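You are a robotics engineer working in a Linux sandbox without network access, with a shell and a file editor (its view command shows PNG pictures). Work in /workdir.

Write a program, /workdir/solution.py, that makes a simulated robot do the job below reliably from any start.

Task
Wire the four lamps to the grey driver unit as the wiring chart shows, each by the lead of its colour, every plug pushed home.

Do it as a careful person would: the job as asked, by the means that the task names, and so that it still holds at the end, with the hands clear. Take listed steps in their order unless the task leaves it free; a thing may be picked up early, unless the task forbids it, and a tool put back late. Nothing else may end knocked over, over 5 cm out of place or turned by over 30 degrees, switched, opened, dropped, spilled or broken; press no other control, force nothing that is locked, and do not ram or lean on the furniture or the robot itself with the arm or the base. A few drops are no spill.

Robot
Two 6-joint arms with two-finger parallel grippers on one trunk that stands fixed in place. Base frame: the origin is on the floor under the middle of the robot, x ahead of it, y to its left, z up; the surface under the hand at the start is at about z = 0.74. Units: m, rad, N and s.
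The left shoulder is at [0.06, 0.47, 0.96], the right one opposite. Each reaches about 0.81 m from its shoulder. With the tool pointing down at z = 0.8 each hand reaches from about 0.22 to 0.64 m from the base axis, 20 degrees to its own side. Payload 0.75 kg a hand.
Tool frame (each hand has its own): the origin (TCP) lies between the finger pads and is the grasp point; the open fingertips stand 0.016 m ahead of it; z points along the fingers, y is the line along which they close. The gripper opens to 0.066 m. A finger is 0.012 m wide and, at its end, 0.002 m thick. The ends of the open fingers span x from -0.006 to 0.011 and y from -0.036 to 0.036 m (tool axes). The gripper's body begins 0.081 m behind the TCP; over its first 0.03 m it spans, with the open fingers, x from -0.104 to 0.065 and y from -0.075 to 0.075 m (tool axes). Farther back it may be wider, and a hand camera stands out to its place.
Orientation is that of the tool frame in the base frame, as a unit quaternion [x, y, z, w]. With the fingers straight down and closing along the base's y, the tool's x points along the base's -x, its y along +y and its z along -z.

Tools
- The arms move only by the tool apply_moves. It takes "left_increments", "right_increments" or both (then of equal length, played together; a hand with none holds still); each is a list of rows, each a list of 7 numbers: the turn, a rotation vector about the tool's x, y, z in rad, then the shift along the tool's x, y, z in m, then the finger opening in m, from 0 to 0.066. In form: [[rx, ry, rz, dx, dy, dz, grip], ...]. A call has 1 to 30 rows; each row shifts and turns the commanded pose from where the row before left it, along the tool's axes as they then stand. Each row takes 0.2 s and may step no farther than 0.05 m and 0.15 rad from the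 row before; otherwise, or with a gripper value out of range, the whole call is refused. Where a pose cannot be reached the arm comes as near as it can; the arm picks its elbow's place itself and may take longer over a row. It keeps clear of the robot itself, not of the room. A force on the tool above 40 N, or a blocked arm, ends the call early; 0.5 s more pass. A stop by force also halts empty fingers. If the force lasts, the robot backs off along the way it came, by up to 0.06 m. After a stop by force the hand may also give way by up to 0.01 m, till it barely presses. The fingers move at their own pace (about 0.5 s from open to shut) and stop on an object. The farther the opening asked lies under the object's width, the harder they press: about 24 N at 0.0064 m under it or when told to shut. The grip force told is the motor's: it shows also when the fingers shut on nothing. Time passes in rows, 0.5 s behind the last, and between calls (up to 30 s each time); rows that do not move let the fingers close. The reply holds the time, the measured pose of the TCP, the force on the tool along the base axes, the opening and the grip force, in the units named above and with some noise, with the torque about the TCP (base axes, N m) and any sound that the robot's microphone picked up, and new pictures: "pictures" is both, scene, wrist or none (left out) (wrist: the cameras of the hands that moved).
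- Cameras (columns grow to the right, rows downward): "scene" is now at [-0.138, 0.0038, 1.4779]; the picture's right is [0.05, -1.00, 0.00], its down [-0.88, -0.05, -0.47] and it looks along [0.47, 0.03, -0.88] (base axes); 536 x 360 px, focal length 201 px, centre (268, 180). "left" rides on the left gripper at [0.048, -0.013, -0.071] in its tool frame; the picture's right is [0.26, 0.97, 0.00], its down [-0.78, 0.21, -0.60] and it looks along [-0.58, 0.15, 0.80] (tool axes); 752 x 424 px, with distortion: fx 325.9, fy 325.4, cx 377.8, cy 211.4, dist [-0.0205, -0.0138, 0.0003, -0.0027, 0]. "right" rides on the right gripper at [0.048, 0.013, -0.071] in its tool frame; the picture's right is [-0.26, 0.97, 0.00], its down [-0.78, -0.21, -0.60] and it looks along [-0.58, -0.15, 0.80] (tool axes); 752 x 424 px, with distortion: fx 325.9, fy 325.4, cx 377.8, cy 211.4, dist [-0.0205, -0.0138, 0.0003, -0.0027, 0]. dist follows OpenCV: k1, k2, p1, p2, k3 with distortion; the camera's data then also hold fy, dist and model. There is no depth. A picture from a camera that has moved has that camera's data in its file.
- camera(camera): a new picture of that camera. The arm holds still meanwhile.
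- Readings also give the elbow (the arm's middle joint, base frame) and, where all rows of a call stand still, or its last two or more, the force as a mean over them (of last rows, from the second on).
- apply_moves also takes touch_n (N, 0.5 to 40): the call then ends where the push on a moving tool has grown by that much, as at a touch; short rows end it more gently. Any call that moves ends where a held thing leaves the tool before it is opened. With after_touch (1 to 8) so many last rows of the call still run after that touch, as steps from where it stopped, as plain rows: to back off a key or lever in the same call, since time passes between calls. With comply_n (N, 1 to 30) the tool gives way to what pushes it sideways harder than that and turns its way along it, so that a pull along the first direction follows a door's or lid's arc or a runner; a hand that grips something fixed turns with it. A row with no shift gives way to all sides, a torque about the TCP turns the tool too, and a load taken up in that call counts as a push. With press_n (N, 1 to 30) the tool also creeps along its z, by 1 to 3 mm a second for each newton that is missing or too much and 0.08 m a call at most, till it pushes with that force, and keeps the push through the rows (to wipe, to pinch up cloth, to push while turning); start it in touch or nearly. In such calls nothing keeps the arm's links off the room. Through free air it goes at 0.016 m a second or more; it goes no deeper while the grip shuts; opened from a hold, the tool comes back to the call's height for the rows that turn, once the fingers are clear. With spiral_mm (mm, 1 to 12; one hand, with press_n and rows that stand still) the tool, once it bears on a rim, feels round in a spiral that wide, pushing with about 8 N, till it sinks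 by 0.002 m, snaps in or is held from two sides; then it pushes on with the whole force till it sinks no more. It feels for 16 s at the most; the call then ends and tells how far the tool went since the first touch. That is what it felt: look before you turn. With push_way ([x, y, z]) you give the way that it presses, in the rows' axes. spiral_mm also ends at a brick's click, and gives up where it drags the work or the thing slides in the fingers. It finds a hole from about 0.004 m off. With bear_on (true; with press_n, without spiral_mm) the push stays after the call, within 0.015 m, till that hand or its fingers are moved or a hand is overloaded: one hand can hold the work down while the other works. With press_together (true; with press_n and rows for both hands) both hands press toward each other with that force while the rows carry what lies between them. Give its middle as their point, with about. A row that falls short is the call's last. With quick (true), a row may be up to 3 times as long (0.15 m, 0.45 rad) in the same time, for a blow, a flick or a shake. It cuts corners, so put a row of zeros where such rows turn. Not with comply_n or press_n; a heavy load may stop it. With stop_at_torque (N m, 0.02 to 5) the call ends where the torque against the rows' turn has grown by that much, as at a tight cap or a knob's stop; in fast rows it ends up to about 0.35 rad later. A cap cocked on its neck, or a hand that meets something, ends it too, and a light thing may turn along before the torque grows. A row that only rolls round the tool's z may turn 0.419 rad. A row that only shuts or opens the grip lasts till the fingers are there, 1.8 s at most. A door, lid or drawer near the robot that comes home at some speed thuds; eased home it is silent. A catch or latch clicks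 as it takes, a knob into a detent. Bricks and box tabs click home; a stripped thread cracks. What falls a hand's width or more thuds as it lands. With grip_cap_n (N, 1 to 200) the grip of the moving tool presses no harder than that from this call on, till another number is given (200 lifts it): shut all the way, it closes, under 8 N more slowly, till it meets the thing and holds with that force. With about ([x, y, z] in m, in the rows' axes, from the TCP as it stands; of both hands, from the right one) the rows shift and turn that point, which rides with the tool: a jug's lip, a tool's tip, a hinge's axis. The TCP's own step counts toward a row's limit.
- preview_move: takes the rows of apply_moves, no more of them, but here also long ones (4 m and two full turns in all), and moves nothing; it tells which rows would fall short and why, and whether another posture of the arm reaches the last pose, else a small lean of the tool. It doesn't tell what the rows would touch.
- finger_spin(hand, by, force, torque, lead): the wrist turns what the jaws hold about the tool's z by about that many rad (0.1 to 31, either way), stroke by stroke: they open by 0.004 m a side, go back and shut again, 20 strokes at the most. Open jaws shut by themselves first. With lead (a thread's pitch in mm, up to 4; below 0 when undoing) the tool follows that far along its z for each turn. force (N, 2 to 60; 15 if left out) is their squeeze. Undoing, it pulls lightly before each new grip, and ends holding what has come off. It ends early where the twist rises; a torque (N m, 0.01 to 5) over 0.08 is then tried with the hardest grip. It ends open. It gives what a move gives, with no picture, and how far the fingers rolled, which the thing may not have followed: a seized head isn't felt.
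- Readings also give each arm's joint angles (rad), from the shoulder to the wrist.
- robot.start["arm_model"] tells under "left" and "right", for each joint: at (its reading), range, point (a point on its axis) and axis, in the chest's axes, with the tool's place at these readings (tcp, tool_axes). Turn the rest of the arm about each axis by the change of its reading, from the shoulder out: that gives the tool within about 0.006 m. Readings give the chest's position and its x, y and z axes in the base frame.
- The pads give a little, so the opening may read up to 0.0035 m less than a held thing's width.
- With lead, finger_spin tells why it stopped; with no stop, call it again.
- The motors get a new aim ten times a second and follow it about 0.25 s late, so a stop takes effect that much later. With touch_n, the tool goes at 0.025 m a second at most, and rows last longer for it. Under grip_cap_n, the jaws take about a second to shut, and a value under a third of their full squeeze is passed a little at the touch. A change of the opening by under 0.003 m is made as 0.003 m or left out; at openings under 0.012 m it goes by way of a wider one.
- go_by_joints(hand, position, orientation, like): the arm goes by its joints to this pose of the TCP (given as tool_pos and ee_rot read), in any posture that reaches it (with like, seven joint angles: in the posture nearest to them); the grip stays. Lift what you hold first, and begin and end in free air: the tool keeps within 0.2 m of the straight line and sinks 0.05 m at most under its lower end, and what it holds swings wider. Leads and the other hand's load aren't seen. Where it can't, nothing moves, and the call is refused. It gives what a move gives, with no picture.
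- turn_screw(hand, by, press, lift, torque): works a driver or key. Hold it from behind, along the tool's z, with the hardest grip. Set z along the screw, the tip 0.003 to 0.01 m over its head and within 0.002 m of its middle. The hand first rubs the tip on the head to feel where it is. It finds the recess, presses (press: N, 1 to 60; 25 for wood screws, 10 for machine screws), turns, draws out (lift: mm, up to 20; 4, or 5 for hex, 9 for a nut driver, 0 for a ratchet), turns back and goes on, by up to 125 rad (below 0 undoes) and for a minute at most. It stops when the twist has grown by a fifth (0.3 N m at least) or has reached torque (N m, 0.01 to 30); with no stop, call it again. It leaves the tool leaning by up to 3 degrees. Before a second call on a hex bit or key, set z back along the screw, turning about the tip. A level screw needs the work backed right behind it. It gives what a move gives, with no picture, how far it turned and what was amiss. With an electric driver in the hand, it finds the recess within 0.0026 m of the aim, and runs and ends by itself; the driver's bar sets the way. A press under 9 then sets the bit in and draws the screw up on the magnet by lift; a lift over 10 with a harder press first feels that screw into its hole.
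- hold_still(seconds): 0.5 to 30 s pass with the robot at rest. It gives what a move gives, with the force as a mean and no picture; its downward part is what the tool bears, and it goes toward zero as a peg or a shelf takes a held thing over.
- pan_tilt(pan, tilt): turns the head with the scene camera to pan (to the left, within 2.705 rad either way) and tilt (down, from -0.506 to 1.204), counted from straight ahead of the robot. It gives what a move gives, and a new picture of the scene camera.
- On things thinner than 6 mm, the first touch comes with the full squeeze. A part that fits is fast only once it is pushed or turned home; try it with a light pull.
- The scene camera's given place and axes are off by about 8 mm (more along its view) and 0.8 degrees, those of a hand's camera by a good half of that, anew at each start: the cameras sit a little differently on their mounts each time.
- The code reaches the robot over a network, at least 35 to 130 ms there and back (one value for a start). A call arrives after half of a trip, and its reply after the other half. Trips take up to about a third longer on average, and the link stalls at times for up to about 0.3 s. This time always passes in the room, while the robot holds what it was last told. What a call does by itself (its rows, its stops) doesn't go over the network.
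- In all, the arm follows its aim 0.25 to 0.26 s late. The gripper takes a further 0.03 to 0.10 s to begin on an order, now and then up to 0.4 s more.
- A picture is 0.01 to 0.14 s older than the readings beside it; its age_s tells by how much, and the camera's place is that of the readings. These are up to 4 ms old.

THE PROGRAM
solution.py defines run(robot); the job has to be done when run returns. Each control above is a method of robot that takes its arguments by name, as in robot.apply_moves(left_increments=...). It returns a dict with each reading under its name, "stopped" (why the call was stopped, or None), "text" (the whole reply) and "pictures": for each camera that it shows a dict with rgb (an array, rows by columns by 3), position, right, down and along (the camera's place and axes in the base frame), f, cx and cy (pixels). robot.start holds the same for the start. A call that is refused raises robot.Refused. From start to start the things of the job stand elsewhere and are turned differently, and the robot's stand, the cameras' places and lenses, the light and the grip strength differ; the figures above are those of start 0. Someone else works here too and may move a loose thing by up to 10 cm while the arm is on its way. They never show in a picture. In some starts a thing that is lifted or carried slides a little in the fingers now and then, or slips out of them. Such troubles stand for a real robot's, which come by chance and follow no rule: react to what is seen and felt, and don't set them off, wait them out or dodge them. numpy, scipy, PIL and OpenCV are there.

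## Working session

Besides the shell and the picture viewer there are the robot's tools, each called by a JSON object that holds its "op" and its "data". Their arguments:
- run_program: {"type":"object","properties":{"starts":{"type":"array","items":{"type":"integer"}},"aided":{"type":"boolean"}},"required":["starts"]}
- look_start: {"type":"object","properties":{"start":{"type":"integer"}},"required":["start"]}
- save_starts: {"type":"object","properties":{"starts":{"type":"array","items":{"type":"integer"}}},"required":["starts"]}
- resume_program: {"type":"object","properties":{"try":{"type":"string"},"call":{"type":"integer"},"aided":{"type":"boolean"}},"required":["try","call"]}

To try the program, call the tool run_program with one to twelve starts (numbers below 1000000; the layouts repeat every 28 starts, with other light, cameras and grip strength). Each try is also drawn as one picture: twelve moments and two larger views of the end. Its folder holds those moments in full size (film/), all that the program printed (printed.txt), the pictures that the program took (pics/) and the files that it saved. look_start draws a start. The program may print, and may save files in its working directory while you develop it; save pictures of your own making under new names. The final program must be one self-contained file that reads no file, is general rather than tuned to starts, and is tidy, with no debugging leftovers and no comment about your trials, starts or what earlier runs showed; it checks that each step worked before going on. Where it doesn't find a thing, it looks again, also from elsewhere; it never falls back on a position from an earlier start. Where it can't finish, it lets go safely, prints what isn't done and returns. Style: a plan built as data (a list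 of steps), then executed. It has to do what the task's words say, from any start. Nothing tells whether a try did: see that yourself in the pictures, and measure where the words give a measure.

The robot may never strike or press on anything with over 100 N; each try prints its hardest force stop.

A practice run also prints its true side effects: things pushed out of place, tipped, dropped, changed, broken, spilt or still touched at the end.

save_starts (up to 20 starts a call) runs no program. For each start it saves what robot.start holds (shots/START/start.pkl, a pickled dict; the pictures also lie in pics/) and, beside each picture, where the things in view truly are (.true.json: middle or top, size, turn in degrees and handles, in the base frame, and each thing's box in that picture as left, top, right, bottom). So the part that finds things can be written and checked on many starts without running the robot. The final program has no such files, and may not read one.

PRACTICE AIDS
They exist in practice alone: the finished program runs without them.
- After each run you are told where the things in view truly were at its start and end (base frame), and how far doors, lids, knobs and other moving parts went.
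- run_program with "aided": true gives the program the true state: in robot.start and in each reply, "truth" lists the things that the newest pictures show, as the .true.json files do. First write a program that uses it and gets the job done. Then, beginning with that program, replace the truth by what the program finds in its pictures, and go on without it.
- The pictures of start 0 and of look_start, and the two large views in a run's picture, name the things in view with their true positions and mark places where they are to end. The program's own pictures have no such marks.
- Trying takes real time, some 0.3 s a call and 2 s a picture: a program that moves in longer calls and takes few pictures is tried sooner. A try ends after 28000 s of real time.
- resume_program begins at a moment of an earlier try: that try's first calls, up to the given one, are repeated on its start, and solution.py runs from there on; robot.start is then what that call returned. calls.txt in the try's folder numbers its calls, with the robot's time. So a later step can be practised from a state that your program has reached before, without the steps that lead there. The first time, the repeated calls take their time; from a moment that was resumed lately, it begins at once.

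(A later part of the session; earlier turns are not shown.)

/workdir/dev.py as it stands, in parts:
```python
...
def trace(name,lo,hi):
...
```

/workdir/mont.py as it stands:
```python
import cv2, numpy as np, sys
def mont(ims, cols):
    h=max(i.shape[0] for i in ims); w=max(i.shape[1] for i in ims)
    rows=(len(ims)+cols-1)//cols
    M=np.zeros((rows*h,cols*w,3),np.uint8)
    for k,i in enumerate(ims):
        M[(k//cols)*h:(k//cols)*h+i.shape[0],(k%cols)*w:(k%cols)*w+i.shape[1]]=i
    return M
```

```bash
cd /workdir && cat dev.py show.py pic.py maps.py sum.py; ls runs | tail -20
```

```text
import pickle,numpy as np,cv2,glob,sys,types
from mont import mont
np.set_printoptions(precision=3,suppress=True,linewidth=170)
src=''.join(open(f).read() for f in sorted(glob.glob('src/[a-y]_*.py')))
open('prog.py','w').write(src)
from prog import *
import prog
prog.dbg=print; prog.keep=prog.show_map=lambda *a:None
def fake(s):
    return types.SimpleNamespace(start=pickle.load(open(f'shots/{s%28}/start.pkl','rb')))
def oldviews(run,arms):
    out=[]
    for e in pickle.load(open(f'runs/{run}_start0/log.pkl','rb')):
        r=e[4]
        for h in arms:
            if h in (r['pictures'] or {}) and h==e[1]:
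                arms[h].take(r); out.append(View(arms[h],r['pictures'][h]))
    return out
E0={'left':np.r_[np.radians([0.37,0.23,0.09,-2.,0.24,-1.48,0.29,0.11,0.04]),-4.71e-3,.75e-3,2.94e-3],'right':np.r_[np.radians([-0.05,-0.05,0.28,1.36,-1.1,1.66,0.47,-0.43,0.03]),1.77e-3,1.07e-3,-3.83e-3]}
def bgr(a): return np.ascontiguousarray(np.clip(a,0,255).astype(np.uint8)[...,::-1])
def flip(a): return np.ascontiguousarray(a[::-1,::-1])
def load(d):
    """start, calls of a recorded run; pictures are read lazily"""
    d=glob.glob(f'runs/{d}')[0]; start,rec=pickle.load(open(d+'/rec.pkl','rb')); return d,start,rec
def reply(d,rec,i):
    r=dict(rec[i][2]); out={}
    for c,p in r['pictures'].items():
        fs=sorted((f for f in glob.glob(f'{d}/pics/*_{c}.png') if not f.split('/')[-1].startswith('000')),key=lambda f:int(f.split('/')[-1].split('_')[0]))
        k=sum(c in x[2]['pictures'] for x in rec[:i]); out[c]=dict(p,rgb=cv2.imread(fs[k])[...,::-1].copy())
    r['pictures']=out; return r
def runviews(name):
    d,start,rec=load(name); rb=types.SimpleNamespace(start=start); A={h:Arm(rb,h) for h in SIDES}; V={}
    for i,c in enumerate(rec):
        for h in c[2]['pictures']:
            if h in A:
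                r=reply(d,rec,i); A[h].take(r); V[i+1]=View(A[h],r['pictures'][h]); V[i+1].truth=r.get('truth',[]); V[i+1].n=i+1
    return A,V
def calibrated(name):
    import os
    A,V=runviews(name); arms=list(A.values()); d=glob.glob(f'runs/{name}')[0]
    if os.path.exists(d+'/cal.pkl'):
        n,E,M=pickle.load(open(d+'/cal.pkl','rb')); rig=Rig(n)
        for h in A: A[h].errors=E[h]
        for k,v in V.items(): v.marks=M[k]; v.place(v.arm.errors)
        return A,V,rig
    txt=open(d+'/out.txt').read().split('\n'); ks=[int(l[1:l.index(']')]) for l in txt if ' cal ' in l or 'first' in l]; rig=None; used=[]
    for k in ks:
        v=V[k]; v.place(v.arm.errors)
        if not any(u.arm is v.arm for u in used): r=spot_labels(v); rig=rig or r
        else: rig.mark_labels(v,0.025 if not v.arm.errors.any() else 0.012)
        used.append(v); rig=calibrate(rig,arms,used)
    for v in used: rig.mark_labels(v,0.003)
    rig=calibrate(rig,arms,list(V.values()))
    pickle.dump((rig.numbers,{h:A[h].errors for h in A},{k:v.marks for k,v in V.items()}),open(d+'/cal.pkl','wb'))
    return A,V,rig
RUNS=['013*','015_start15','015_start21','015_start24']
def tagged(name,tag):
    return [(int(l[1:l.index(']')]),l) for l in open(glob.glob('runs/'+name)[0]+'/out.txt').read().split('\n') if tag in l]
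def crop(plug,v,size=(280,224),half=0.035,gain=1.15,draw=True):
    u=v.project(plug.middle); s=326*half/np.linalg.norm(plug.middle-v.position); k=s/(size[0]/2); o=u+[s,s*size[1]/size[0]]
    im=cv2.warpAffine(bgr(v.rgb*gain),np.array([[-k,0,o[0]],[0,-k,o[1]]]),size,flags=cv2.INTER_CUBIC|cv2.WARP_INVERSE_MAP)
    if draw:
        for p in outline(plug,v)[1]: cv2.circle(im,tuple(np.round((o-p)/k).astype(int)),0,(255,255,255),-1)
        cv2.drawMarker(im,tuple(np.round((o-v.project(plug.tip))/k).astype(int)),(255,0,255),0,7)
    return im
def trace(name,lo,hi):
    d,start,rec=load(name); rb=types.SimpleNamespace(start=start); A={h:Arm(rb,h) for h in SIDES}
    for i,(n,kw,r) in enumerate(rec[:hi]):
        for h,a in A.items():
            rows=kw.get(h+'_increments')
            if not rows: continue
            p,R=a.command
            for row in rows: p=p+R@np.array(row[3:6]); R=R@turn(row[:3])
            a.command=p,R; a.take(r)
            if i+1>=lo: print(i+1,h[0],len(rows),r['clock'],'cmd',(p*1e3).round(1),'lag',((a.command[0]-a.read[0])*1e3).round(1),'rot',np.degrees(turn_vector(R@a.read[1].T)).round(1),'dq',np.degrees(a.chain.solve(p,R,a.q)-a.q).round(1),'F',a.force,a.opening,r['stopped'] or '',[l for l in r['text'].split('\n') if l.startswith('heard') or 'reach' in l] or '')
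            if r['stopped'] or 'out of reach' in r['text']: a.command=a.read
def session(name):
    """arms with their final calibration, rig, a view getter, kept things"""
    d,start,rec=load(name); rb=types.SimpleNamespace(start=start); A={h:Arm(rb,h) for h in SIDES}
    kept=pickle.load(open(d+'/kept.pkl','rb')); n,E=[k for k in kept if k[1]=='cal'][-1][2]
    for h in A: A[h].errors,A[h].table_colour=E[h]
    def view(k):
        r=reply(d,rec,k-1); h=list(r['pictures'])[0]; A[h].take(r); return View(A[h],r['pictures'][h])
    return A,Rig(n),view,[(k,t,Plug(*x) if t!='cal' and isinstance(x,tuple) and len(x)==4 else x) for k,t,x in kept]
import sys,glob
d=glob.glob('runs/'+sys.argv[1])[0]; lo,hi=int(sys.argv[2]),int(sys.argv[3]); skip=sys.argv[4:] 
for l in open(d+'/out.txt'):
    if l.startswith('[') and lo<=int(l[1:l.index(']')])<=hi and l.split()[1] not in skip: print(l.rstrip()[:200])
# pic.py run:k[,k..] ...  -> v/a.png : the pictures of those calls, turned upright, with kept plug outlines
from dev import *
ims=[]
for a in sys.argv[1:]:
    name,_,sel=a.partition(':'); A,rig,view,kept=session(name)
    for k in map(int,sel.split(',')):
        v=view(k); im=bgr(v.rgb*1.2)
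        for kk,t,x in kept:
            if kk==k and isinstance(x,Plug):
                for p in outline(x,v)[1]: cv2.circle(im,tuple(np.round(p).astype(int).tolist()),0,(255,255,255),-1)
        im=flip(im)[:,96:-96].copy(); cv2.putText(im,f'{name[-2:]} {k}',(3,15),0,0.5,(0,255,255),1); ims.append(im)
cv2.imwrite('v/a.png',mont(ims,3 if len(ims)>4 else 2))
import sys,glob,cv2
from mont import mont
ims=[]
for a in sys.argv[1:]:
    name,_,sel=a.partition(':'); fs=sorted(glob.glob(f'runs/{name}/map*.png'))
    if sel: fs=[fs[int(k)] for k in sel.split(',')]
    ims+=[cv2.imread(f)[:,60:-60] for f in fs]
cv2.imwrite('v/a.png',mont(ims,2 if len(ims)<7 else 3))
import sys,glob,re
for d in sorted(sum((glob.glob('runs/'+a) for a in sys.argv[1:]),[])):
    print('==',d); cur=''
    for l in open(d+'/out.txt'):
        if not l.startswith('['): continue
        w=l.replace('[ ','[').split(); t=w[1]
        if t=='MOVE':
            if cur: print(cur)
            m=re.search(r'(left|right) tilt (\S+) roll (\S+) twist (\S+) along (\S+) open (\S+) -> (\S+) \[.*?\] \[ *(\S+)',l)
            cur=f"{w[0]} {w[2][0]}{m[1][0].upper()} t{m[2]} r{m[3]} w{m[4]} a{float(m[5])*1e3:.0f} >{m[7]} s{float(m[8]):.0f} c{float(w[-1]):.1f}{' '+w[-4] if w[-4]!='plug_in' else ''}:"; F=None
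        elif t=='ENTER': cur+=' E'; F=None
        elif t=='push':
            if 'snap' in l and F is None: cur+=f' snap@{float(w[2]):.0f}'; F=1
            elif float(w[2])>0: last=(float(w[2]),float(w[3].strip('[')))
            elif F is None: cur+=f' miss@{last[0]:.0f}/{last[1]:.1f}'
        elif t=='GRIP' and not 11.3<float(w[2])<12.8: cur+=f' g{float(w[2]):.1f}'
        elif t=='STOPPED': cur+=' STOP'
        elif t=='NOSNAP': cur+=f' d{float(w[2]):.1f}'
        elif t=='HELD' and float(w[2])<0.6: cur+=f' held{float(w[2]):.2f}'
        elif t=='SEAT': cur+=f' [{w[2]} {float(w[3]):.2f} {float(w[4].strip("[")):.1f}]'
        elif t=='FAILED': cur+=' FAIL '+l.split('FAILED')[1].strip()[:48]
        elif t=='HEARD' and ('pop' in l or 'thud' in l): cur+=' {'+l.split('HEARD')[1].replace('heard: ',' ').strip()+'}'
        elif t=='calls': print(cur); print(l.strip())
019_start41
019_start42
019_start43
019_start44
019_start45
019_start46
019_start47
020_start0
021_start48
021_start49
021_start50
021_start51
021_start52
021_start53
021_start54
021_start55
021_start56
021_start65
021_start66
021_start68
```

```bash
cd /workdir && python sum.py 021_start52 021_start51 021_start65 021_start66 | cut -c1-230; python show.py 021_start52 120 200 push near down | head -40; python -c "
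from dev import *
trace('021_start52',125,145)" | cut -c1-260
```

```text
== runs/021_start51
[63] yR t20 r24 w0 a0 >3 s0 c3.0: g13.4 FAIL the right hand cannot reach [ 0.443 -0.2    0.81
[86] yR t30 r0 w0 a0 >B s0 c0.7: FAIL the right hand was stopped: stopped in row 2 (ri
[100] yR t20 r24 w0 a0 >3 s0 c5.2: g13.8 FAIL the right hand cannot reach [ 0.443 -0.2    0.81
[124] yR t30 r0 w0 a-9 >B s0 c2.8: FAIL the right hand was stopped: stopped in row 16 (r
[136] yR t20 r24 w15 a-9 >3 s0 c6.8: E snap@17 [3 0.98 0.3]
[179] yR t30 r0 w0 a-9 >B s0 c2.1: E snap@20 [B 0.99 -0.1]
[222] gR t30 r0 w-15 a0 >D s0 c0.8: E snap@17 [D 0.99 0.1]
[263] gR t30 r0 w0 a0 >4 s0 c0.5: E snap@17 [4 0.98 0.2]
[305] rL t20 r0 w-15 a0 >2 s0 c1.2: E snap@17 [2 0.95 0.7]
[344] rR t30 r0 w0 a0 >A s12 c0.7: E snap@23 [A 0.99 -0.8]
[387] bL t20 r24 w0 a0 >1 s0 c2.9: g14.1 E snap@26 [1 0.99 -0.5]
[431] bR t30 r-12 w0 a0 >C s0 c0.7: E snap@17 [C 0.99 0.1] [1 0.98 -0.6] [2 0.95 0.4] [A 0.98 -1.4] [B 0.99 -0.4] [C 0.99 -0.1] [D 0.99 0.0] [3 0.99 0.2] [4 0.97 0.2]
[481] rR t30 r0 w0 a0 >A s12 c0.0 press: miss@23/10.2 [A 0.99 -0.0] [1 0.98 -0.5] [2 0.96 0.4] [A 0.98 -0.9] [B 0.98 -0.4] [C 1.00 -0.2] [D 0.98 -0.2] [3 0.99 0.1] [4 0.98 0.1]
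[523] calls 523 real 1394 cpu 76 clock 798.9
== runs/021_start52
[63] yL t20 r-24 w0 a0 >B s-12 c4.4: g14.1 FAIL the left hand cannot reach [0.443 0.015 0.816]
[85] yR t20 r12 w0 a0 >3 s0 c2.5: E snap@20 [3 0.98 0.4]
[129] yL t30 r-12 w0 a0 >B s-12 c1.5: FAIL the plug is not where it was seen
[135] calls 135 real 447 cpu 48 clock 248.5
== runs/021_start65
[57] yL t20 r-24 w-15 a0 >B s0 c3.4: g13.6 FAIL the left hand cannot reach [0.443 0.162 0.812]
[79] yL t30 r24 w0 a0 >3 s-12 c3.3: FAIL the left hand was stopped: stopped in row 17 (le
[91] yL t30 r24 w0 a-9 >3 s-12 c5.2: FAIL the fingers do not get down beside the plug
[109] yL t30 r24 w15 a0 >3 s-12 c6.7: g14.4 E snap@17 [3 0.98 0.4]
[153] yL t30 r-12 w0 a0 >B s0 c2.7: E snap@20 [B 0.98 0.1]
[196] gL t30 r0 w0 a0 >4 s-24 c1.9: E snap@20 [4 0.95 -0.6]
[240] gL t30 r0 w0 a0 >D s0 c0.2: E snap@17 [D 0.99 -0.1]
[280] rL t30 r0 w0 a0 >2 s0 c0.5: E snap@23 [2 0.95 0.4]
[323] rL t30 r-12 w-15 a0 >A s0 c1.9: E snap@20 [A 0.98 -0.2]
[369] bL t20 r24 w0 a0 >1 s0 c2.7: E snap@17 [1 0.97 1.0]
[412] bL t30 r0 w-15 a0 >C s0 c0.6: E snap@17 [C 1.00 -0.2] [1 0.98 0.7] [2 0.93 0.4] [A 0.98 -0.5] [B 0.94 -0.3] [C 0.99 -0.5] [D 0.99 -0.2] [3 0.99 -0.2] [4 0.96 -0.7]
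[465] calls 465 real 1266 cpu 70 clock 727.2
== runs/021_start66
[63] yR t30 r0 w0 a0 >3 s0 c0.6: E snap@17 [3 0.98 0.4]
[104] yL t30 r0 w0 a0 >B s0 c0.3: E snap@17 [B 0.99 -0.2]
[144] gL t30 r0 w0 a0 >D s-12 c1.0: E snap@17 [D 0.98 -0.1]
[185] gR t30 r0 w0 a0 >4 s0 c0.4: E snap@20 [4 0.97 0.4]
[226] rL t30 r0 w-15 a0 >A s0 c1.0: E snap@17 [A 0.98 -0.6]
[264] rL t30 r-12 w40 a-111 >None s0 c7.6 set_aside: g2.3
[292] rL t30 r12 w0 a0 >2 s0 c1.1: E snap@20 [2 0.96 0.4]
[334] bL t20 r-24 w0 a0 >C s-12 c3.1: g13.3 FAIL the left hand cannot reach [0.44  0.026 0.813]
[357] bL t30 r-24 w-15 a0 >C s-12 c4.6: FAIL the left hand was stopped: stopped in row 16 (le
[369] bL t20 r-24 w0 a-9 >C s-12 c5.9: E snap@20 [C 0.99 -0.5]
[412] bL t30 r12 w0 a-9 >1 s0 c1.9: E snap@23 [1 0.97 1.2] [1 0.98 1.1] [2 0.95 0.3] [A 0.99 -0.7] [B 0.97 -0.5] [C 0.99 -0.3] [D 0.99 0.1] [3 0.99 -0.1] [4 0.97 0.4]
[466] calls 466 real 1315 cpu 74 clock 703.0
[129] FITS red 2 [([0.345, -0.283, 0.746], -103, 0.97), ([0.434, 0.093, 0.747], 76, 0.99), ([0.528, -0.35, 0.747], 81, 0.41), ([0.527, -0.376, 0.747], -80, 0.51)]
[129] FITS yellow 1 [([0.439, 0.16, 0.747], 78, 0.99)]
[129] FITS green 2 [([0.319, 0.166, 0.746], 107, 0.93), ([0.432, -0.203, 0.747], -70, 0.97), ([0.321, 0.143, 0.747], -95, 0.31), ([0.428, -0.183, 0.747], 94, 0.29)]
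[129] FITS blue 2 [([0.236, 0.125, 0.746], 91, 0.97), ([0.234, -0.263, 0.747], -91, 0.97), ([0.239, 0.107, 0.747], -75, 0.44)]
[129] MOVE yellow [0.4389 0.1595 0.7466] 78 left tilt 30 roll -12 twist 0 along 0.0 open 0.027 -> B [0.4881 0.004  0.782 ] [-12.  -0.   0.] plug_in cost 1.11 1.479
[131] HOVER 0.0 [0. 0. 0.] 0.0
[131] FAILED the plug is not where it was seen
[132] HEARD
[135] calls 135 real 447 cpu 48 clock 248.5
125 r 5 226.3 cmd [ 295.7 -397.3  998.2] lag [ 0.2 -4.6  1.3] rot [-0.8 -0.8  0. ] dq [-0.2 -0.6  0.2 -1.  -0.2 -0. ] F [4.9 2.6 1.4] 0.0657  
126 l 12 229.5 cmd [378.6 121.3 973. ] lag [ 0.5 -1.4 -0.1] rot [ 0.3 -0.1  0.3] dq [ 0.1  0.5 -0.9 -0.1  0.4  0.6] F [-11.5  10.9  -3.4] 0.066  
127 l 1 230.3 cmd [378.6 121.3 973. ] lag [ 0.2 -1.1 -0.1] rot [ 0.3 -0.1  0.2] dq [ 0.1  0.4 -0.7 -0.1  0.3  0.4] F [-11.6  11.8  -3.5] 0.066  
128 l 9 232.7 cmd [378.  299.7 925.6] lag [-1.8  1.3  4.7] rot [ 0.5 -0.8  0.5] dq [ 0.1 -1.3  0.8 -0.3 -0.4  0.7] F [10.8 -2.7 -1.7] 0.066  
129 l 1 233.4 cmd [378.  299.7 925.6] lag [-0.8  1.3  4.8] rot [ 0.6 -0.9  0.3] dq [ 0.1 -1.2  0.5 -0.5 -0.3  0.7] F [10.6 -2.9 -1.2] 0.066  
130 l 20 239.7 cmd [471.4 145.3 737.7] lag [  4.3   4.8 -22.3] rot [-0.3 -0.3  0.3] dq [-0.7  2.3 -0.  -0.4 -2.5  1.1] F [-20.2  15.1  24.4] 0.0423  
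131 l 1 240.4 cmd [471.4 145.3 737.7] lag [  4.3   4.8 -22.4] rot [-0.3 -0.3  0.3] dq [-0.7  2.3 -0.  -0.4 -2.5  1.1] F [-14.9  11.1  24.4] 0.0423  
132 l 6 242.2 cmd [471.6 144.3 845.3] lag [ 3.5 -2.3 12.4] rot [-0.9 -1.  -0.2] dq [-0.  -1.1 -0.4 -0.2  0.1 -0.3] F [-1.2  0.7 -4.7] 0.042  
133 l 18 243.3 cmd [378.6 121.3 973. ] lag [-87.3 -24.2 137. ] rot [-30.6  57.6 -89.3] dq [  -6.7  -10.4   -8.9   41.7   24.9 -104.3] F [ 2.6 -7.2  5. ] 0.0648 stopped in row 3 (left hand): the force on the tool passed its limit at 59 N (the readings are from 
134 l 18 247.7 cmd [ 298.8  396.8 1000. ] lag [-3.4 -3.   4.9] rot [1.7 1.1 0.4] dq [ 1.9  0.3 -1.3 -1.4  2.4  2.7] F [ 6.1 -2.3  1.2] 0.066  
135 r 1 248.5 cmd [ 295.7 -397.3  998.2] lag [ 0.9 -2.7  2.2] rot [-0.9 -0.1  0.2] dq [ 0.1  0.  -0.5 -1.   0.6  0.2] F [1.5 0.2 0.6] 0.0657  
```

```bash
cd /workdir && python sum.py 021_start48 021_start49 021_start54 | cut -c1-230
```

```text
== runs/021_start48
[63] gR t30 r-12 w0 a0 >D s0 c1.1: E snap@20 [D 0.99 -0.3]
[105] gR t30 r0 w0 a0 >4 s0 c0.6: E snap@20 [4 0.96 0.6]
[147] yR t30 r12 w0 a0 >3 s0 c4.2: FAIL the fingers do not get down beside the plug
[165] yL t30 r0 w0 a0 >B s-12 c0.9: E snap@17 [B 0.97 0.0]
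[204] yR t30 r0 w0 a0 >3 s0 c0.7: E snap@17 [3 0.99 0.2]
[245] rR t30 r0 w0 a0 >A s12 c1.7: E snap@20 [A 0.99 -0.5]
[288] rL t30 r0 w0 a0 >2 s0 c0.2: E snap@17 [2 0.96 0.3]
[329] bR t30 r-24 w0 a0 >C s0 c2.9: g14.2 E snap@20 [C 0.96 -0.1]
[371] bL t30 r24 w0 a0 >1 s0 c2.6: E snap@20 [1 0.99 0.6] [1 0.99 0.6] [2 0.96 -0.1] [A 0.99 -0.5] [B 0.99 -1.3] [C 0.99 -0.8] [D 0.99 -0.4] [3 0.99 0.3] [4 0.98 -2.1]
[421] yL t30 r0 w0 a0 >B s-13 c0.0 press: miss@23/10.4 [B 0.99 -0.8]
[444] gR t30 r0 w0 a0 >4 s2 c0.0 press: miss@23/9.3 [4 0.99 -0.3] [1 0.98 0.6] [2 0.96 -0.1] [A 1.00 -0.6] [B 1.00 -0.7] [C 0.99 -1.0] [D 0.99 -0.6] [3 0.99 0.1] [4 0.99 -0.3]
[487] calls 487 real 1388 cpu 66 clock 719.5
== runs/021_start49
[63] rR t30 r0 w15 a0 >A s12 c1.8: E snap@20 [A 0.99 0.2]
[104] rL t30 r0 w0 a0 >2 s0 c0.6: E snap@20 [2 0.94 1.1]
[145] yR t30 r0 w0 a0 >3 s0 c0.5: E snap@20 [3 0.99 0.0]
[186] yL t30 r0 w0 a0 >B s-12 c5.3: FAIL the fingers do not get down beside the plug
[220] gL t30 r0 w0 a0 >D s-24 c10.4: E snap@14 [D 0.96 -1.1]
[260] yL t30 r0 w15 a0 >B s-12 c5.7: E snap@20 [B 1.00 0.5]
[300] gR t30 r0 w0 a0 >4 s0 c0.4: E snap@20 [4 0.98 -0.0]
[341] bR t30 r-24 w0 a0 >C s0 c2.6: E snap@17 [C 0.99 -0.3]
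[382] bL t30 r0 w0 a0 >1 s0 c0.5: E snap@14 [1 0.98 0.8]
[412] gR t30 r0 w0 a0 >D s-16 c0.0 press: miss@23/9.8 [D 0.98 -1.1] [1 0.97 0.5] [2 0.98 -2.7] [A 0.99 -0.7] [B 1.00 0.2] [C 0.99 -0.3] [D 0.99 -0.9] [3 0.98 0.0] [4 0.99 -0.0]
[453] rL t30 r0 w0 a0 >2 s1 c0.0 press: miss@23/11.1 [2 0.95 -0.2] [1 0.97 0.7] [2 0.95 -0.2] [A 0.99 -0.5] [B 0.99 0.1] [C 1.00 -0.4] [D 0.99 -0.9] [3 0.99 -0.2] [4 0.98 -0.2]
[495] calls 495 real 1326 cpu 68 clock 747.7
== runs/021_start54
[63] yR t30 r-12 w0 a0 >B s12 c1.5: E snap@20 [B 0.97 -0.0]
[106] yR t0 r12 w15 a0 >None s0 c6.8 set_aside:
[135] yR t30 r0 w0 a0 >3 s0 c0.7: E snap@17 [3 0.98 0.6]
[176] bL t30 r0 w0 a0 >1 s0 c0.5: E snap@17 [1 0.98 0.7]
[215] bR t30 r0 w0 a0 >C s0 c5.4: FAIL the fingers do not get down beside the plug
[232] bR t30 r0 w0 a-9 >C s0 c7.4: E snap@0 [C 0.93 -0.2]
[275] gR t30 r-12 w0 a0 >D s0 c1.4: E STOP d-13.6 E miss@17/-3.1 d-6.4 E miss@17/-1.5 d-4.2 E miss@17/-1.3 d-4.7 FAIL the pin does not go into its hole {pop} [3 0.99 0.3] [D 0.00 0.0] [C 0.00 0.0] [B 0.98 -2.0] [1 0.99 0.2]
[380] yL t30 r0 w0 a0 >B s11 c0.0 press: miss@23/8.8 [B 0.98 -0.8]
[411] bR t20 r0 w0 a0 >C s12 c1.3: E snap@17 [C 0.99 -0.2]
[451] gL t30 r0 w0 a0 >D s-24 c2.5: E snap@17 [D 0.96 -1.1]
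[491] gR t30 r-12 w0 a-9 >4 s0 c3.3: FAIL the fingers do not get down beside the plug
[507] gR t20 r-12 w0 a-9 >4 s0 c5.3: FAIL the fingers do not get down beside the plug
[523] gR t30 r-12 w-15 a-9 >4 s0 c6.3: FAIL the fingers do not get down beside the plug
[556] rR t30 r0 w0 a0 >A s12 c9.5: E snap@17 [A 0.95 -0.4]
[613] gR t30 r0 w-24 a-44 >None s0 c8.5 set_aside: FAIL the fingers do not get down beside the plug
[646] rL t20 r12 w0 a0 >2 s0 c9.2: E snap@17 [2 0.91 0.9]
[705] gR t30 r-12 w0 a-9 >4 s0 c9.1: FAIL the fingers do not get down beside the plug {pop} [3 0.99 -0.1] [D 0.01 -6.1] [C 0.98 -1.3] [B 0.98 -1.1] [A 0.96 -0.6] [2 0.93 0.6] [1 0.97 0.5]
[738] gR t20 r-12 w-15 a0 >D s0 c6.3: E snap@20 [D 0.98 -0.3]
[780] gR t30 r12 w0 a-9 >4 s0 c4.5: FAIL the fingers do not get down beside the plug
[814] gR t30 r12 w-15 a-9 >4 s0 c6.1: FAIL the fingers do not get down beside the plug
[848] gR t20 r12 w-15 a-9 >4 s0 c7.5:
[851] calls 851 real 2576 cpu 114 clock 1207.8
```

```bash
cd /workdir && ls runs/021_start54/map*.png | xargs -n1 basename | tr '\n' ' '; python maps.py 021_start54:0,1,2,3,4,5,6,7,8
```

```text
map0063.png map0106.png map0135.png map0176.png map0215.png map0232.png map0275.png map0411.png map0451.png map0491.png map0507.png map0523.png map0539.png map0556.png map0596.png map0613.png map0629.png map0646.png map0688.png map0705.png map0738.png map0780.png map0797.png map0814.png map0831.png map0848.png 
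```

View /workdir/v/a.png

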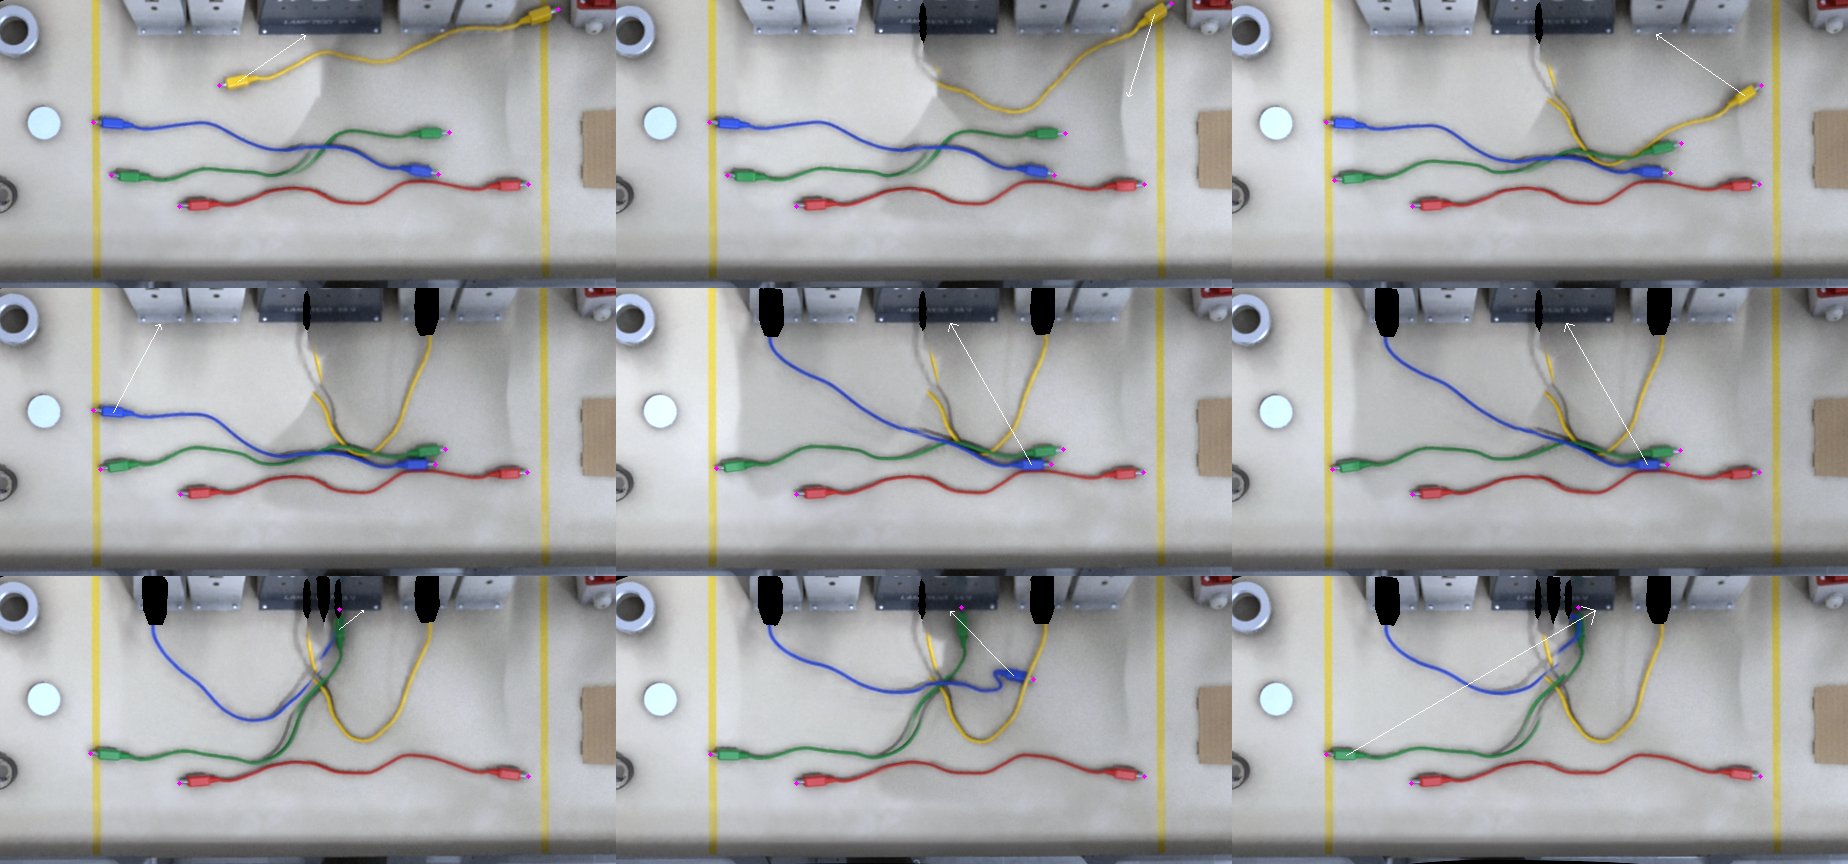

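```bash
cd /workdir && python show.py 021_start54 215 380 FITS | cut -c1-190 | head -120
```

```text
[215] MOVE blue [ 0.3096 -0.1342  0.7479] -89 right tilt 30 roll 0 twist 0 along 0.0 open 0.027 -> C [ 0.4868 -0.0327  0.7815] [0. 0. 0.] plug_in cost 5.273 5.426
[217] HOVER 0.97 [ 0.7  1.3 -0.3] -0.88
[219]   down 0.022 [ -1.6  -4.1 -19.5] [-0.5 -4.9 -4.3] [1.8 1.1 1.1]
[220]   down 0.019 [ -0.7  -0.6 -13.9] [-1.1 -5.5 -5.7] [0.2 0.9 2.6]
[221]   down 0.014 [-0.2  0.3 -7.5] [-1.3 -5.1 -6.4] [0.3 1.5 3.7]
[222]   down 0.007 [-0.3 -0.2 -7. ] [ -1.6  -5.3 -11.6] [-4.7 -5.5 13.6]
[222] FAILED the fingers do not get down beside the plug
[223] HEARD
[232] MOVE blue [ 0.3098 -0.1339  0.7466] -89 right tilt 30 roll 0 twist 0 along -0.009 open 0.027 -> C [ 0.4868 -0.0327  0.7815] [0. 0. 0.] plug_in cost 7.264 7.356
[235] HOVER 0.95 [ 0.4124 -0.0538 -0.1163] -0.586
[237]   down 0.02 [ -2.2  -4.  -17.2] [ 0.1 -5.3 -4.4] [1.  0.4 2.5]
[238]   down 0.017 [ -0.5  -1.  -10.7] [-0.3 -6.3 -5. ] [1.5 1.7 2.7]
[239]   down 0.011 [-0.4 -0.7 -4. ] [-0.7 -7.  -5.3] [-0.9  0.6  3.8]
[240]   down 0.004 [-0.4 -1.  -1. ] [-1.1 -7.9 -6.6] [0.6 1.9 4.5]
[241]   down 0.001 [-0.8205 -0.764  -0.189 ] [-1.9 -8.6 -8.7] [0.8 4.1 7.4]
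[242]   down 0.0 [-1.4 -0.7  0.2] [ -3.2  -9.3 -10.8] [ 2.6  6.9 11.1]
[243] GRIP 12.0
[245] HELD 0.86 0.012 [-0.9 -0.5  9.8] [  1.5 -10.4   0.1]
[248] HELD 0.958 0.012 [-0.1 -0.   8.4] [ 2.4 -8.5  0.1]
[248] ENTER [0. 0. 0.] [-16.   -4.6   9.1] [12.6  2.3  0.3] 0.536
[249]   near -12.0 [-16.2   1.2  -0.2] [ 9.4 -3.3 -0.5] [-15.9 -14.3   4.5]
[250]   near -9.0 [-15.8   2.5  -1.1] [16.2 -5.9  0.9] [-18.7 -15.2   6.4]
[251]   near -6.5 [-13.1   2.4  -6.6] [22.8 -8.4  7. ] [-20.7 -16.4   2.3]
[252]   near -4.5 [1.7 0.2 0.7] [16.6 -8.7  6.5] [-14.5  -9.6   0. ]
[253]   near -2.5 [ 2.6 -0.1  0.3] [11.5 -8.5  6.3] [4.  7.  0.6]
[254]   near -0.5 [ 2.8 -0.2  0.4] [ 8.2 -8.1  6. ] [6.5 9.6 0.2]
[255]   near 1.5 [ 2.7 -0.2  0.3] [ 7.1 -7.8  5.8] [ 7.1 10.  -1. ]
[256]   push 5.0 [ 3.3 -0.1  0.9] [ 28.5 -18.    8.1] [ 0.1091 -0.2274 -0.0064] [-14.6  -7.4  -0.4] 0.012
[257]   push 8.0 [ 4.2 -0.2  0.7] [ 35.2 -23.6   9.2] [ 0.32   -0.1298  0.1509] [-12.3  -1.6  -0.6] 0.012
[258]   push 11.0 [4.9 0.1 0.5] [ 42.6 -29.8  10.5] [ 0.32   -0.1298  0.1509] [-23.9 -12.    0.7] 0.012
[259]   push 14.0 [5.4 0.2 0.4] [ 49.9 -35.9  11.7] [ 0.0798 -0.0248  0.2422] [-27.  -11.9   1. ] 0.012
[260]   push 17.0 [6.  0.1 0.3] [ 56.7 -42.   12.9] [ 0.1908 -0.1394  0.2472] [-24.5  -5.1   3.1] 0.012
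[261]   push 20.0 [6.9 0.3 0.3] [ 63.2 -48.3  14.1] [ 0.1889 -0.2522  0.2357] [-34.  -13.7   4.9] 0.012
[262]   push 0.0 [9.8 0.1 0.3] [14.1 -9.   6.9] [ 0.2017 -0.4662  0.0999] [-7.3 -3.4 -1.6] 0.012 heard: snap
[264] HEARD heard: snap
[266] SEAT C 0.934 [-0.2 -1.2 -0.2] [ 4.1 -0.4  1.5]
[275] MOVE green [ 0.4637 -0.0393  0.7466] 0 right tilt 30 roll -12 twist 0 along 0.0 open 0.021 -> D [ 0.4869 -0.0687  0.7815] [0. 0. 0.] plug_in cost 1.259 1.449
[278] HOVER 0.758 [ 0.2488  0.1902 -0.0957] -0.132
[280]   down 0.028 [  1.8  -1.3 -21.5] [ 4.1 -1.2 -0.6] [ -7.8 -10.8   4. ]
[281]   down 0.021 [ -0.8  -0.3 -14.9] [ 3.3 -1.4 -1. ] [ -8.7 -11.8   2.7]
[282]   down 0.015 [-1.3 -1.5 -9.4] [ 1.9 -2.7 -2.6] [-5.1 -6.4  3.8]
[283]   down 0.009 [-1.7 -2.  -5.3] [ 0.2 -4.6 -5.2] [1.9 1.6 3.2]
[284]   down 0.005 [-0.0761  0.3307  0.8238] [ 0.2 -4.1 -4.1] [0.8 2.3 1.9]
[286] GRIP 12.0
[288] HELD 0.854 0.012 [ 3.9  0.1 15.4] [ 2.3 -0.7  0.5]
[291] HELD 0.81 0.012 [ 4.8  0.  15.1] [ 3.   4.7 -1.7]
[291] ENTER [0. 0. 0.] [-23.8   3.1   1.5] [ 0.7  6.  -1.2] 0.523
[292]   near -12.0 [-18.   5.  -1.] [ 20.2 -14.2   1.6] [-15.   -9.1   2.9]
[293]   near -9.0 [-15.8   6.2  -2. ] [ 26.8 -20.3   3.9] [-18.3  -9.5   3.2]
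[294]   near -6.5 [-12.1   4.5  -2.1] [ 32.3 -24.8   5.6] [-17.1  -7.4   2.1]
[295]   near -4.5 [-9.9  4.9 -1.6] [ 37.6 -29.5   7.1] [-21.3  -9.7   1.5]
[296]   near -2.5 [-9.   5.3 -1.5] [ 44.  -34.7   8.4] [-22.7  -8.9   1.4]
[297]   near -0.5 [-7.7  6.2 -2.6] [ 51.  -40.8  10.6] [-27.9 -10.5   2.1]
[298]   near 1.5 [-6.1  7.4 -3. ] [ 58.4 -48.2  13.3] [-31.3 -10.2   2.3]
[299]   push 5.0 [-6.1  7.3 -3.6] [ 48.4 -38.8   9.4] [-0.2332  0.2372 -0.0534] [-24.   -6.4   2.9] 0.012
[300]   push 8.0 [-6.   7.7 -4. ] [ 54.4 -44.3  10.8] [-0.4198  0.3474  0.2587] [-25.2  -6.2   3.7] 0.012
[301]   push 11.0 [-5.3  8.3 -4.1] [ 59.8 -50.   12.2] [-0.2099  0.1112  0.4244] [-24.9  -4.    4.6] 0.012
[302] STOPPED [-2.   1.3  1. ]
[303] HELD 0.743 0.012 [ 4.5  0.3 14.6] [ 2.5 -0.6  0.2]
[303] NOSNAP -13.561
[305] HELD 0.825 0.012 [ 3.4 -0.  16.2] [ 3.1 -2.1  0.8]
[308] HELD 0.815 0.012 [ 3.9  0.2 15.4] [ 3.5 -1.6  0.6]
[308] ENTER [0. 0. 0.] [-19.8   1.9   8.7] [0.8814 0.0014 0.224 ] 0.528
[309]   near -12.0 [-14.3   2.5   3.5] [ 3.9 -3.3 -3. ] [-10.6  -8.2   1.9]
[310]   near -9.0 [-12.1   3.3   0.7] [ 6.9 -6.4 -3.3] [-13.   -8.1   3. ]
[311]   near -6.5 [-10.6   4.5  -0.9] [ 10.9 -10.7  -2.5] [-14.3  -8.6   3.7]
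[312]   near -4.5 [-9.9  4.3 -1. ] [ 16.3 -15.   -1.8] [-16.2  -7.9   3.2]
[313]   near -2.5 [-8.5  4.9 -2. ] [ 22.2 -19.7  -0.1] [-18.1  -7.3   3.3]
[314]   near -0.5 [-7.5  4.7 -1.5] [ 29.  -24.2   1.1] [-19.4  -7.8   1.6]
[315]   near 1.5 [-5.7  6.2 -2.3] [ 36.1 -30.3   3. ] [-24.2  -8.9   2.2]
[316]   push 5.0 [-6.   6.5 -3.4] [ 27.2 -23.4   1.2] [-0.1638  0.2472  0.1952] [-18.2  -4.7   3.3] 0.012
[317]   push 8.0 [-5.7  6.5 -3.6] [ 32.9 -28.1   2.5] [-0.1638  0.2472  0.1952] [-23.   -9.6   3. ] 0.012
[318]   push 11.0 [-5.   6.5 -3.6] [ 38.6 -33.    3.7] [-0.1872  0.2484  0.3072] [-23.   -6.5   2.9] 0.012
[319]   push 14.0 [-4.1  6.6 -4.5] [ 44.5 -37.9   5.8] [-0.2797  0.118   0.7603] [-26.2  -7.9   3.5] 0.012
[320]   push 17.0 [-3.1  7.1 -5. ] [ 50.5 -43.5   7.5] [-0.3001  0.0071  0.8735] [-31.2  -9.4   3.7] 0.012
[321]   push 0.0 [-5.8  5.3 -5.9] [ 19.1 -14.8   1.6] [-0.5123  0.6871  0.1197] [-12.3  -1.7   3. ] 0.012
[322] HELD 0.801 0.012 [ 4.2  0.3 14.7] [ 2.7 -0.9  0.3]
[322] NOSNAP -6.403
[324] HELD 0.876 0.012 [ 3.8  0.1 15.4] [ 2.4 -0.7  0.1]
[327] HELD 0.861 0.012 [ 4.   0.2 15.3] [ 2.2 -1.4  0.3]
[327] ENTER [ 0.   0.  -1.5] [-21.    2.   10.2] [-0.2427 -0.6258  0.6041] 0.522
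[328]   near -12.0 [-14.    3.6   7. ] [ 4.4 -3.6 -2.3] [-10.4  -8.5   2.6]
[329]   near -9.0 [-11.2   3.6   1.9] [ 6.4 -6.9 -3.8] [-12.9  -7.5   3.7]
[330]   near -6.5 [-9.9  3.8  0. ] [  9.8 -10.6  -3.9] [-12.9  -8.    2.9]
[331]   near -4.5 [-9.3  4.3 -0.2] [ 14.4 -14.7  -3.9] [-15.2  -7.5   3. ]
[332]   near -2.5 [-7.6  4.6 -1.1] [ 19.4 -19.2  -3.1] [-16.5  -6.5   3.2]
[333]   near -0.5 [-6.2  4.3 -1.5] [ 25.  -23.3  -1.7] [-18.5  -6.7   3. ]
[334]   near 1.5 [-4.6  4.8 -2.2] [ 31.  -27.9   0.2] [-22.1  -8.3   3. ]
[335]   push 5.0 [-4.4  5.4 -3.9] [ 24.5 -23.   -1.6] [ 0.0895 -0.1082  0.1376] [-14.2   0.2   4.4] 0.012
[336]   push 8.0 [-4.   5.6 -4. ] [ 30.5 -27.9  -0.3] [0.0365 0.0049 0.3605] [-18.   -3.    4.4] 0.012
[337]   push 11.0 [-3.4  5.6 -4.4] [ 36.3 -32.6   1.2] [ 0.1511 -0.104   0.3862] [-19.2  -3.    3.8] 0.012
[338]   push 14.0 [-2.7  5.7 -5.2] [ 42.2 -37.4   3.2] [ 0.2406 -0.2122  0.5237] [-24.2  -5.8   5.2] 0.012
[339]   push 17.0 [-1.5  5.6 -5.9] [ 47.5 -42.2   5. ] [ 0.0535 -0.2129  0.8338] [-29.2  -9.    4.5] 0.012
[340]   push 0.0 [-3.9  4.2 -7.4] [ 17.  -14.6  -0.2] [-0.2817  0.3561  0.1684] [-14.1  -5.    4. ] 0.012
[341] HELD 0.822 0.012 [ 4.1  0.2 15. ] [ 1.8 -1.3  0.2]
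[341] NOSNAP -4.246
[343] HELD 0.889 0.012 [ 3.9  0.2 15.2] [ 2.1 -0.8 -0. ]
[346] HELD 0.858 0.012 [ 4.1  0.1 15.2] [ 2.  -1.5  0.1]
[346] ENTER [0.  0.  1.5] [-19.5   2.6   9.1] [ 0.4262 -0.7002  0.1583] 0.522
[347]   near -12.0 [-14.8   2.2   4.5] [ 4.3 -2.9 -3.2] [-10.2  -7.1   2.7]
[348]   near -9.0 [-11.5   3.3   0.9] [ 6.7 -6.  -3.6] [-11.6  -5.9   2.9]
[349]   near -6.5 [-10.7   3.6  -0.1] [10.8 -9.4 -3.6] [-11.4  -6.1   3.4]
[350]   near -4.5 [-9.1  4.5 -1.4] [ 15.2 -13.8  -2.4] [-14.9  -7.9   2.4]
[351]   near -2.5 [-8.   4.5 -1.7] [ 20.6 -18.2  -1. ] [-16.4  -6.8   2.7]
[352]   near -0.5 [-6.5  5.1 -1.9] [ 26.5 -23.1   0.7] [-19.8  -7.7   1.4]
[353]   near 1.5 [-4.7  4.3 -1.8] [ 32.7 -27.3   2.2] [-22.3  -7.4   2.3]
[354]   push 5.0 [-4.3  4.  -1.3] [ 25.4 -21.3   0.5] [-0.1366 -0.0026  0.0871] [-18.5  -4.2   2.4] 0.012
[355]   push 8.0 [-3.7  4.8 -1.3] [ 31.3 -26.6   1.7] [-0.2079 -0.1138  0.4228] [-18.   -3.7   3.3] 0.012
[356]   push 11.0 [-3.1  4.7 -1.5] [ 37.2 -31.2   3. ] [-0.2792 -0.2248  0.7582] [-23.9  -8.4   2.3] 0.012
[357]   push 14.0 [-2.2  5.1 -2. ] [ 43.  -36.6   4.7] [-0.2545 -0.2251  0.6465] [-26.6  -9.    3.4] 0.012
[358]   push 17.0 [-1.3  5.  -2.6] [ 48.9 -41.5   6.4] [-0.2797 -0.2498  0.7618] [-27.9  -8.8   4.7] 0.012
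[359]   push 0.0 [-3.8  3.6 -3.7] [ 18.1 -13.5   0.9] [-0.6664  0.3468  0.32  ] [-17.4  -7.4   2.3] 0.012
[360] HELD 0.835 0.012 [ 4.6  0.3 14.2] [ 1.3  0.  -0.4]
[360] NOSNAP -4.699
[361] FAILED the pin does not go into its hole
[369] HEARD heard: pop
[371] SEAT 3 0.986 [ 0.3226  0.2534 -0.2687] [ 1.3  0.9 -0.5]
[373] SEAT D 0.0 [0. 0. 0.] [0. 0. 0.]
[375] SEAT C 0.0 [0. 0. 0.] [0. 0. 0.]
[377] SEAT B 0.98 [-2.   0.6  0.2] [11.5 -0.5 -1.6]
```

```bash
cd /workdir && python show.py 021_start54 491 740 FITS push near ENTER HELD SEAT | cut -c1-170 | head -70; python maps.py 021_start54:9,13,15,17,19,20,21,23,25; cp v/a.png v/b.png; python pic.py 021_start54:494,510,526,708,783,817
```

```text
[491] MOVE green [ 0.4762 -0.0707  0.7478] 32 right tilt 30 roll -12 twist 0 along -0.009 open 0.027 -> 4 [ 0.4877 -0.2147  0.7815] [0. 0. 0.] plug_in cost 3.252 3.252
[494] HOVER 0.967 [-0.1742  0.8438 -0.0796] 1.931
[496]   down 0.033 [  1.8  -4.1 -28.7] [ 4.9 -5.8 -7.8] [-11.4  -9.    8.5]
[497]   down 0.029 [  0.7  -6.7 -25.8] [  5.4 -12.2 -11.9] [-8.3 -1.5  8.8]
[497] FAILED the fingers do not get down beside the plug
[498] HEARD
[507] MOVE green [ 0.4768 -0.072   0.7469] 38 right tilt 20 roll -12 twist 0 along -0.009 open 0.027 -> 4 [ 0.4877 -0.2147  0.7815] [0. 0. 0.] plug_in cost 5.306 5.306
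[510] HOVER 0.955 [ 0.4  1.5 -0.1] 0.141
[512]   down 0.033 [ -2.3   2.  -30.5] [-4.1  4.6 -9.4] [ -9.6 -10.1   7.6]
[513]   down 0.03 [ -2.8  -0.4 -27.4] [ -7.    4.3 -13.3] [-13.  -13.1  13.6]
[513] FAILED the fingers do not get down beside the plug
[514] HEARD
[523] MOVE green [ 0.4742 -0.0731  0.7472] 51 right tilt 30 roll -12 twist -15 along -0.009 open 0.027 -> 4 [ 0.4877 -0.2147  0.7815] [0. 0. 0.] plug_in cost 6.292 6.292
[526] HOVER 0.936 [1.5 2.1 0. ] 0.492
[528]   down 0.033 [ -2.7   2.  -28.8] [-4.5  7.6 -7.7] [-10.2 -11.2   7.7]
[529]   down 0.029 [ -3.2   0.8 -25.9] [ -7.6   8.6 -11.6] [-10.4 -11.5  12. ]
[529] FAILED the fingers do not get down beside the plug
[530] HEARD
[556] MOVE red [ 0.2834 -0.2499  0.7472] -98 right tilt 30 roll 0 twist 0 along 0.0 open 0.027 -> A [0.4864 0.0393 0.7815] [12.  0.  0.] plug_in cost 8.471 9.476
[558] HOVER 0.976 [ 0.2965  0.5358 -0.2654] -0.728
[560]   down 0.026 [ -4.   -1.7 -21.2] [-11.9   1.1  -2.5] [1.4 1.  2.8]
[561]   down 0.021 [ -0.5   0.  -15. ] [-12.5   1.2  -3.4] [1.8 0.3 2.6]
[562]   down 0.015 [ 0.6  0.2 -6.7] [-12.    1.4  -2.2] [ 0.  -0.5  2.9]
[563]   down 0.006 [ 1.8  0.9 -1.6] [-10.3   2.3  -2.5] [-0.4 -2.3  2.7]
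[564]   down 0.001 [2.2 1.6 1.8] [-8.1  3.8 -2.4] [-4.4 -4.8  3.5]
[565] GRIP 12.0
[585] HEARD heard: snap
[613] MOVE green [ 0.4738 -0.0721  0.7473] 51 right tilt 30 roll 0 twist -24 along -0.044 open 0.024 -> None [ 0.41   -0.1946  0.7465] [ 0.  0. 30.] set_aside cost 4.428 
[616]   down 0.033 [ -4.1   1.5 -27.8] [-9.6  5.8 -6.6] [-2.5 -3.2  3.3]
[617]   down 0.028 [ -2.1  -2.3 -22.7] [-11.9   3.9  -8.5] [1.7 0.7 4. ]
[618]   down 0.023 [  0.2  -0.5 -16.2] [-12.    3.5  -9. ] [1.7 0.8 4. ]
[619]   down 0.016 [ 0.6 -0.9 -9.6] [-11.6   2.9  -9.5] [1.  1.4 4.4]
[619] FAILED the fingers do not get down beside the plug
[620] HEARD
[646] MOVE red [0.2751 0.1765 0.7462] 64 left tilt 20 roll 12 twist 0 along 0.0 open 0.027 -> 2 [0.486  0.1153 0.7815] [0. 0. 0.] plug_in cost 9.195 9.195
[649] HOVER 0.985 [-0.3969  0.3782 -0.1186] -0.475
[651]   down 0.023 [  0.1   3.6 -18.4] [ 1.5  7.6 -2. ] [ 0.9 -3.2  1.5]
[652]   down 0.018 [ -0.1   0.2 -13.1] [ 1.4  7.7 -3.7] [ 0.4 -1.7  2.9]
[653]   down 0.013 [-0.  -0.3 -6.5] [ 1.3  7.5 -4.1] [ 1.1 -1.7  2.7]
[654]   down 0.007 [-0.  -0.4 -1.2] [ 1.3  7.1 -4.3] [ 0.7 -2.2  2.8]
[655]   down 0.001 [ 0.4 -1.2  2.3] [ 1.6  5.9 -3.8] [-0.8  0.4  4.8]
[657] GRIP 12.0
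[677] HEARD heard: snap
[705] MOVE green [ 0.4743 -0.072   0.7469] 51 right tilt 30 roll -12 twist 0 along -0.009 open 0.021 -> 4 [ 0.4877 -0.2147  0.7815] [0. 0. 0.] plug_in cost 9.11 9.11
[708] HOVER 0.968 [0.1565 0.8154 0.1209] 0.767
[710]   down 0.031 [ -3.4   3.6 -25.6] [-6.2  7.2 -4.4] [-7.  -8.2  4. ]
[711]   down 0.025 [ -3.9   2.6 -19.8] [-10.2  10.   -5.6] [-5.  -6.4  4.3]
[712]   down 0.02 [ -3.2  -0.  -16.5] [-13.6  10.2  -9.3] [-1.  -3.   3.7]
[713]   down 0.016 [  2.5  -6.2 -10.9] [-11.4   4.2 -10.7] [1.  0.5 3.3]
[713] FAILED the fingers do not get down beside the plug
[714] HEARD heard: pop
[738] MOVE green [ 0.4732 -0.0725  0.7461] 52 right tilt 20 roll -12 twist -15 along 0.0 open 0.027 -> D [ 0.4869 -0.0687  0.7815] [0. 0. 0.] plug_in cost 6.23 6.315
[740] HOVER 0.983 [-0.2  1.1 -0.3] 0.907Traceback (most recent call last):
  File "/workdir/pic.py", line 7, in <module>
    v=view(k); im=bgr(v.rgb*1.2)
  File "/workdir/dev.py", line 83, in view
    r=reply(d,rec,k-1); h=list(r['pictures'])[0]; A[h].take(r); return View(A[h],r['pictures'][h])
                          ~~~~~~~~~~~~~~~~~~~^^^
IndexError: list index out of range
```

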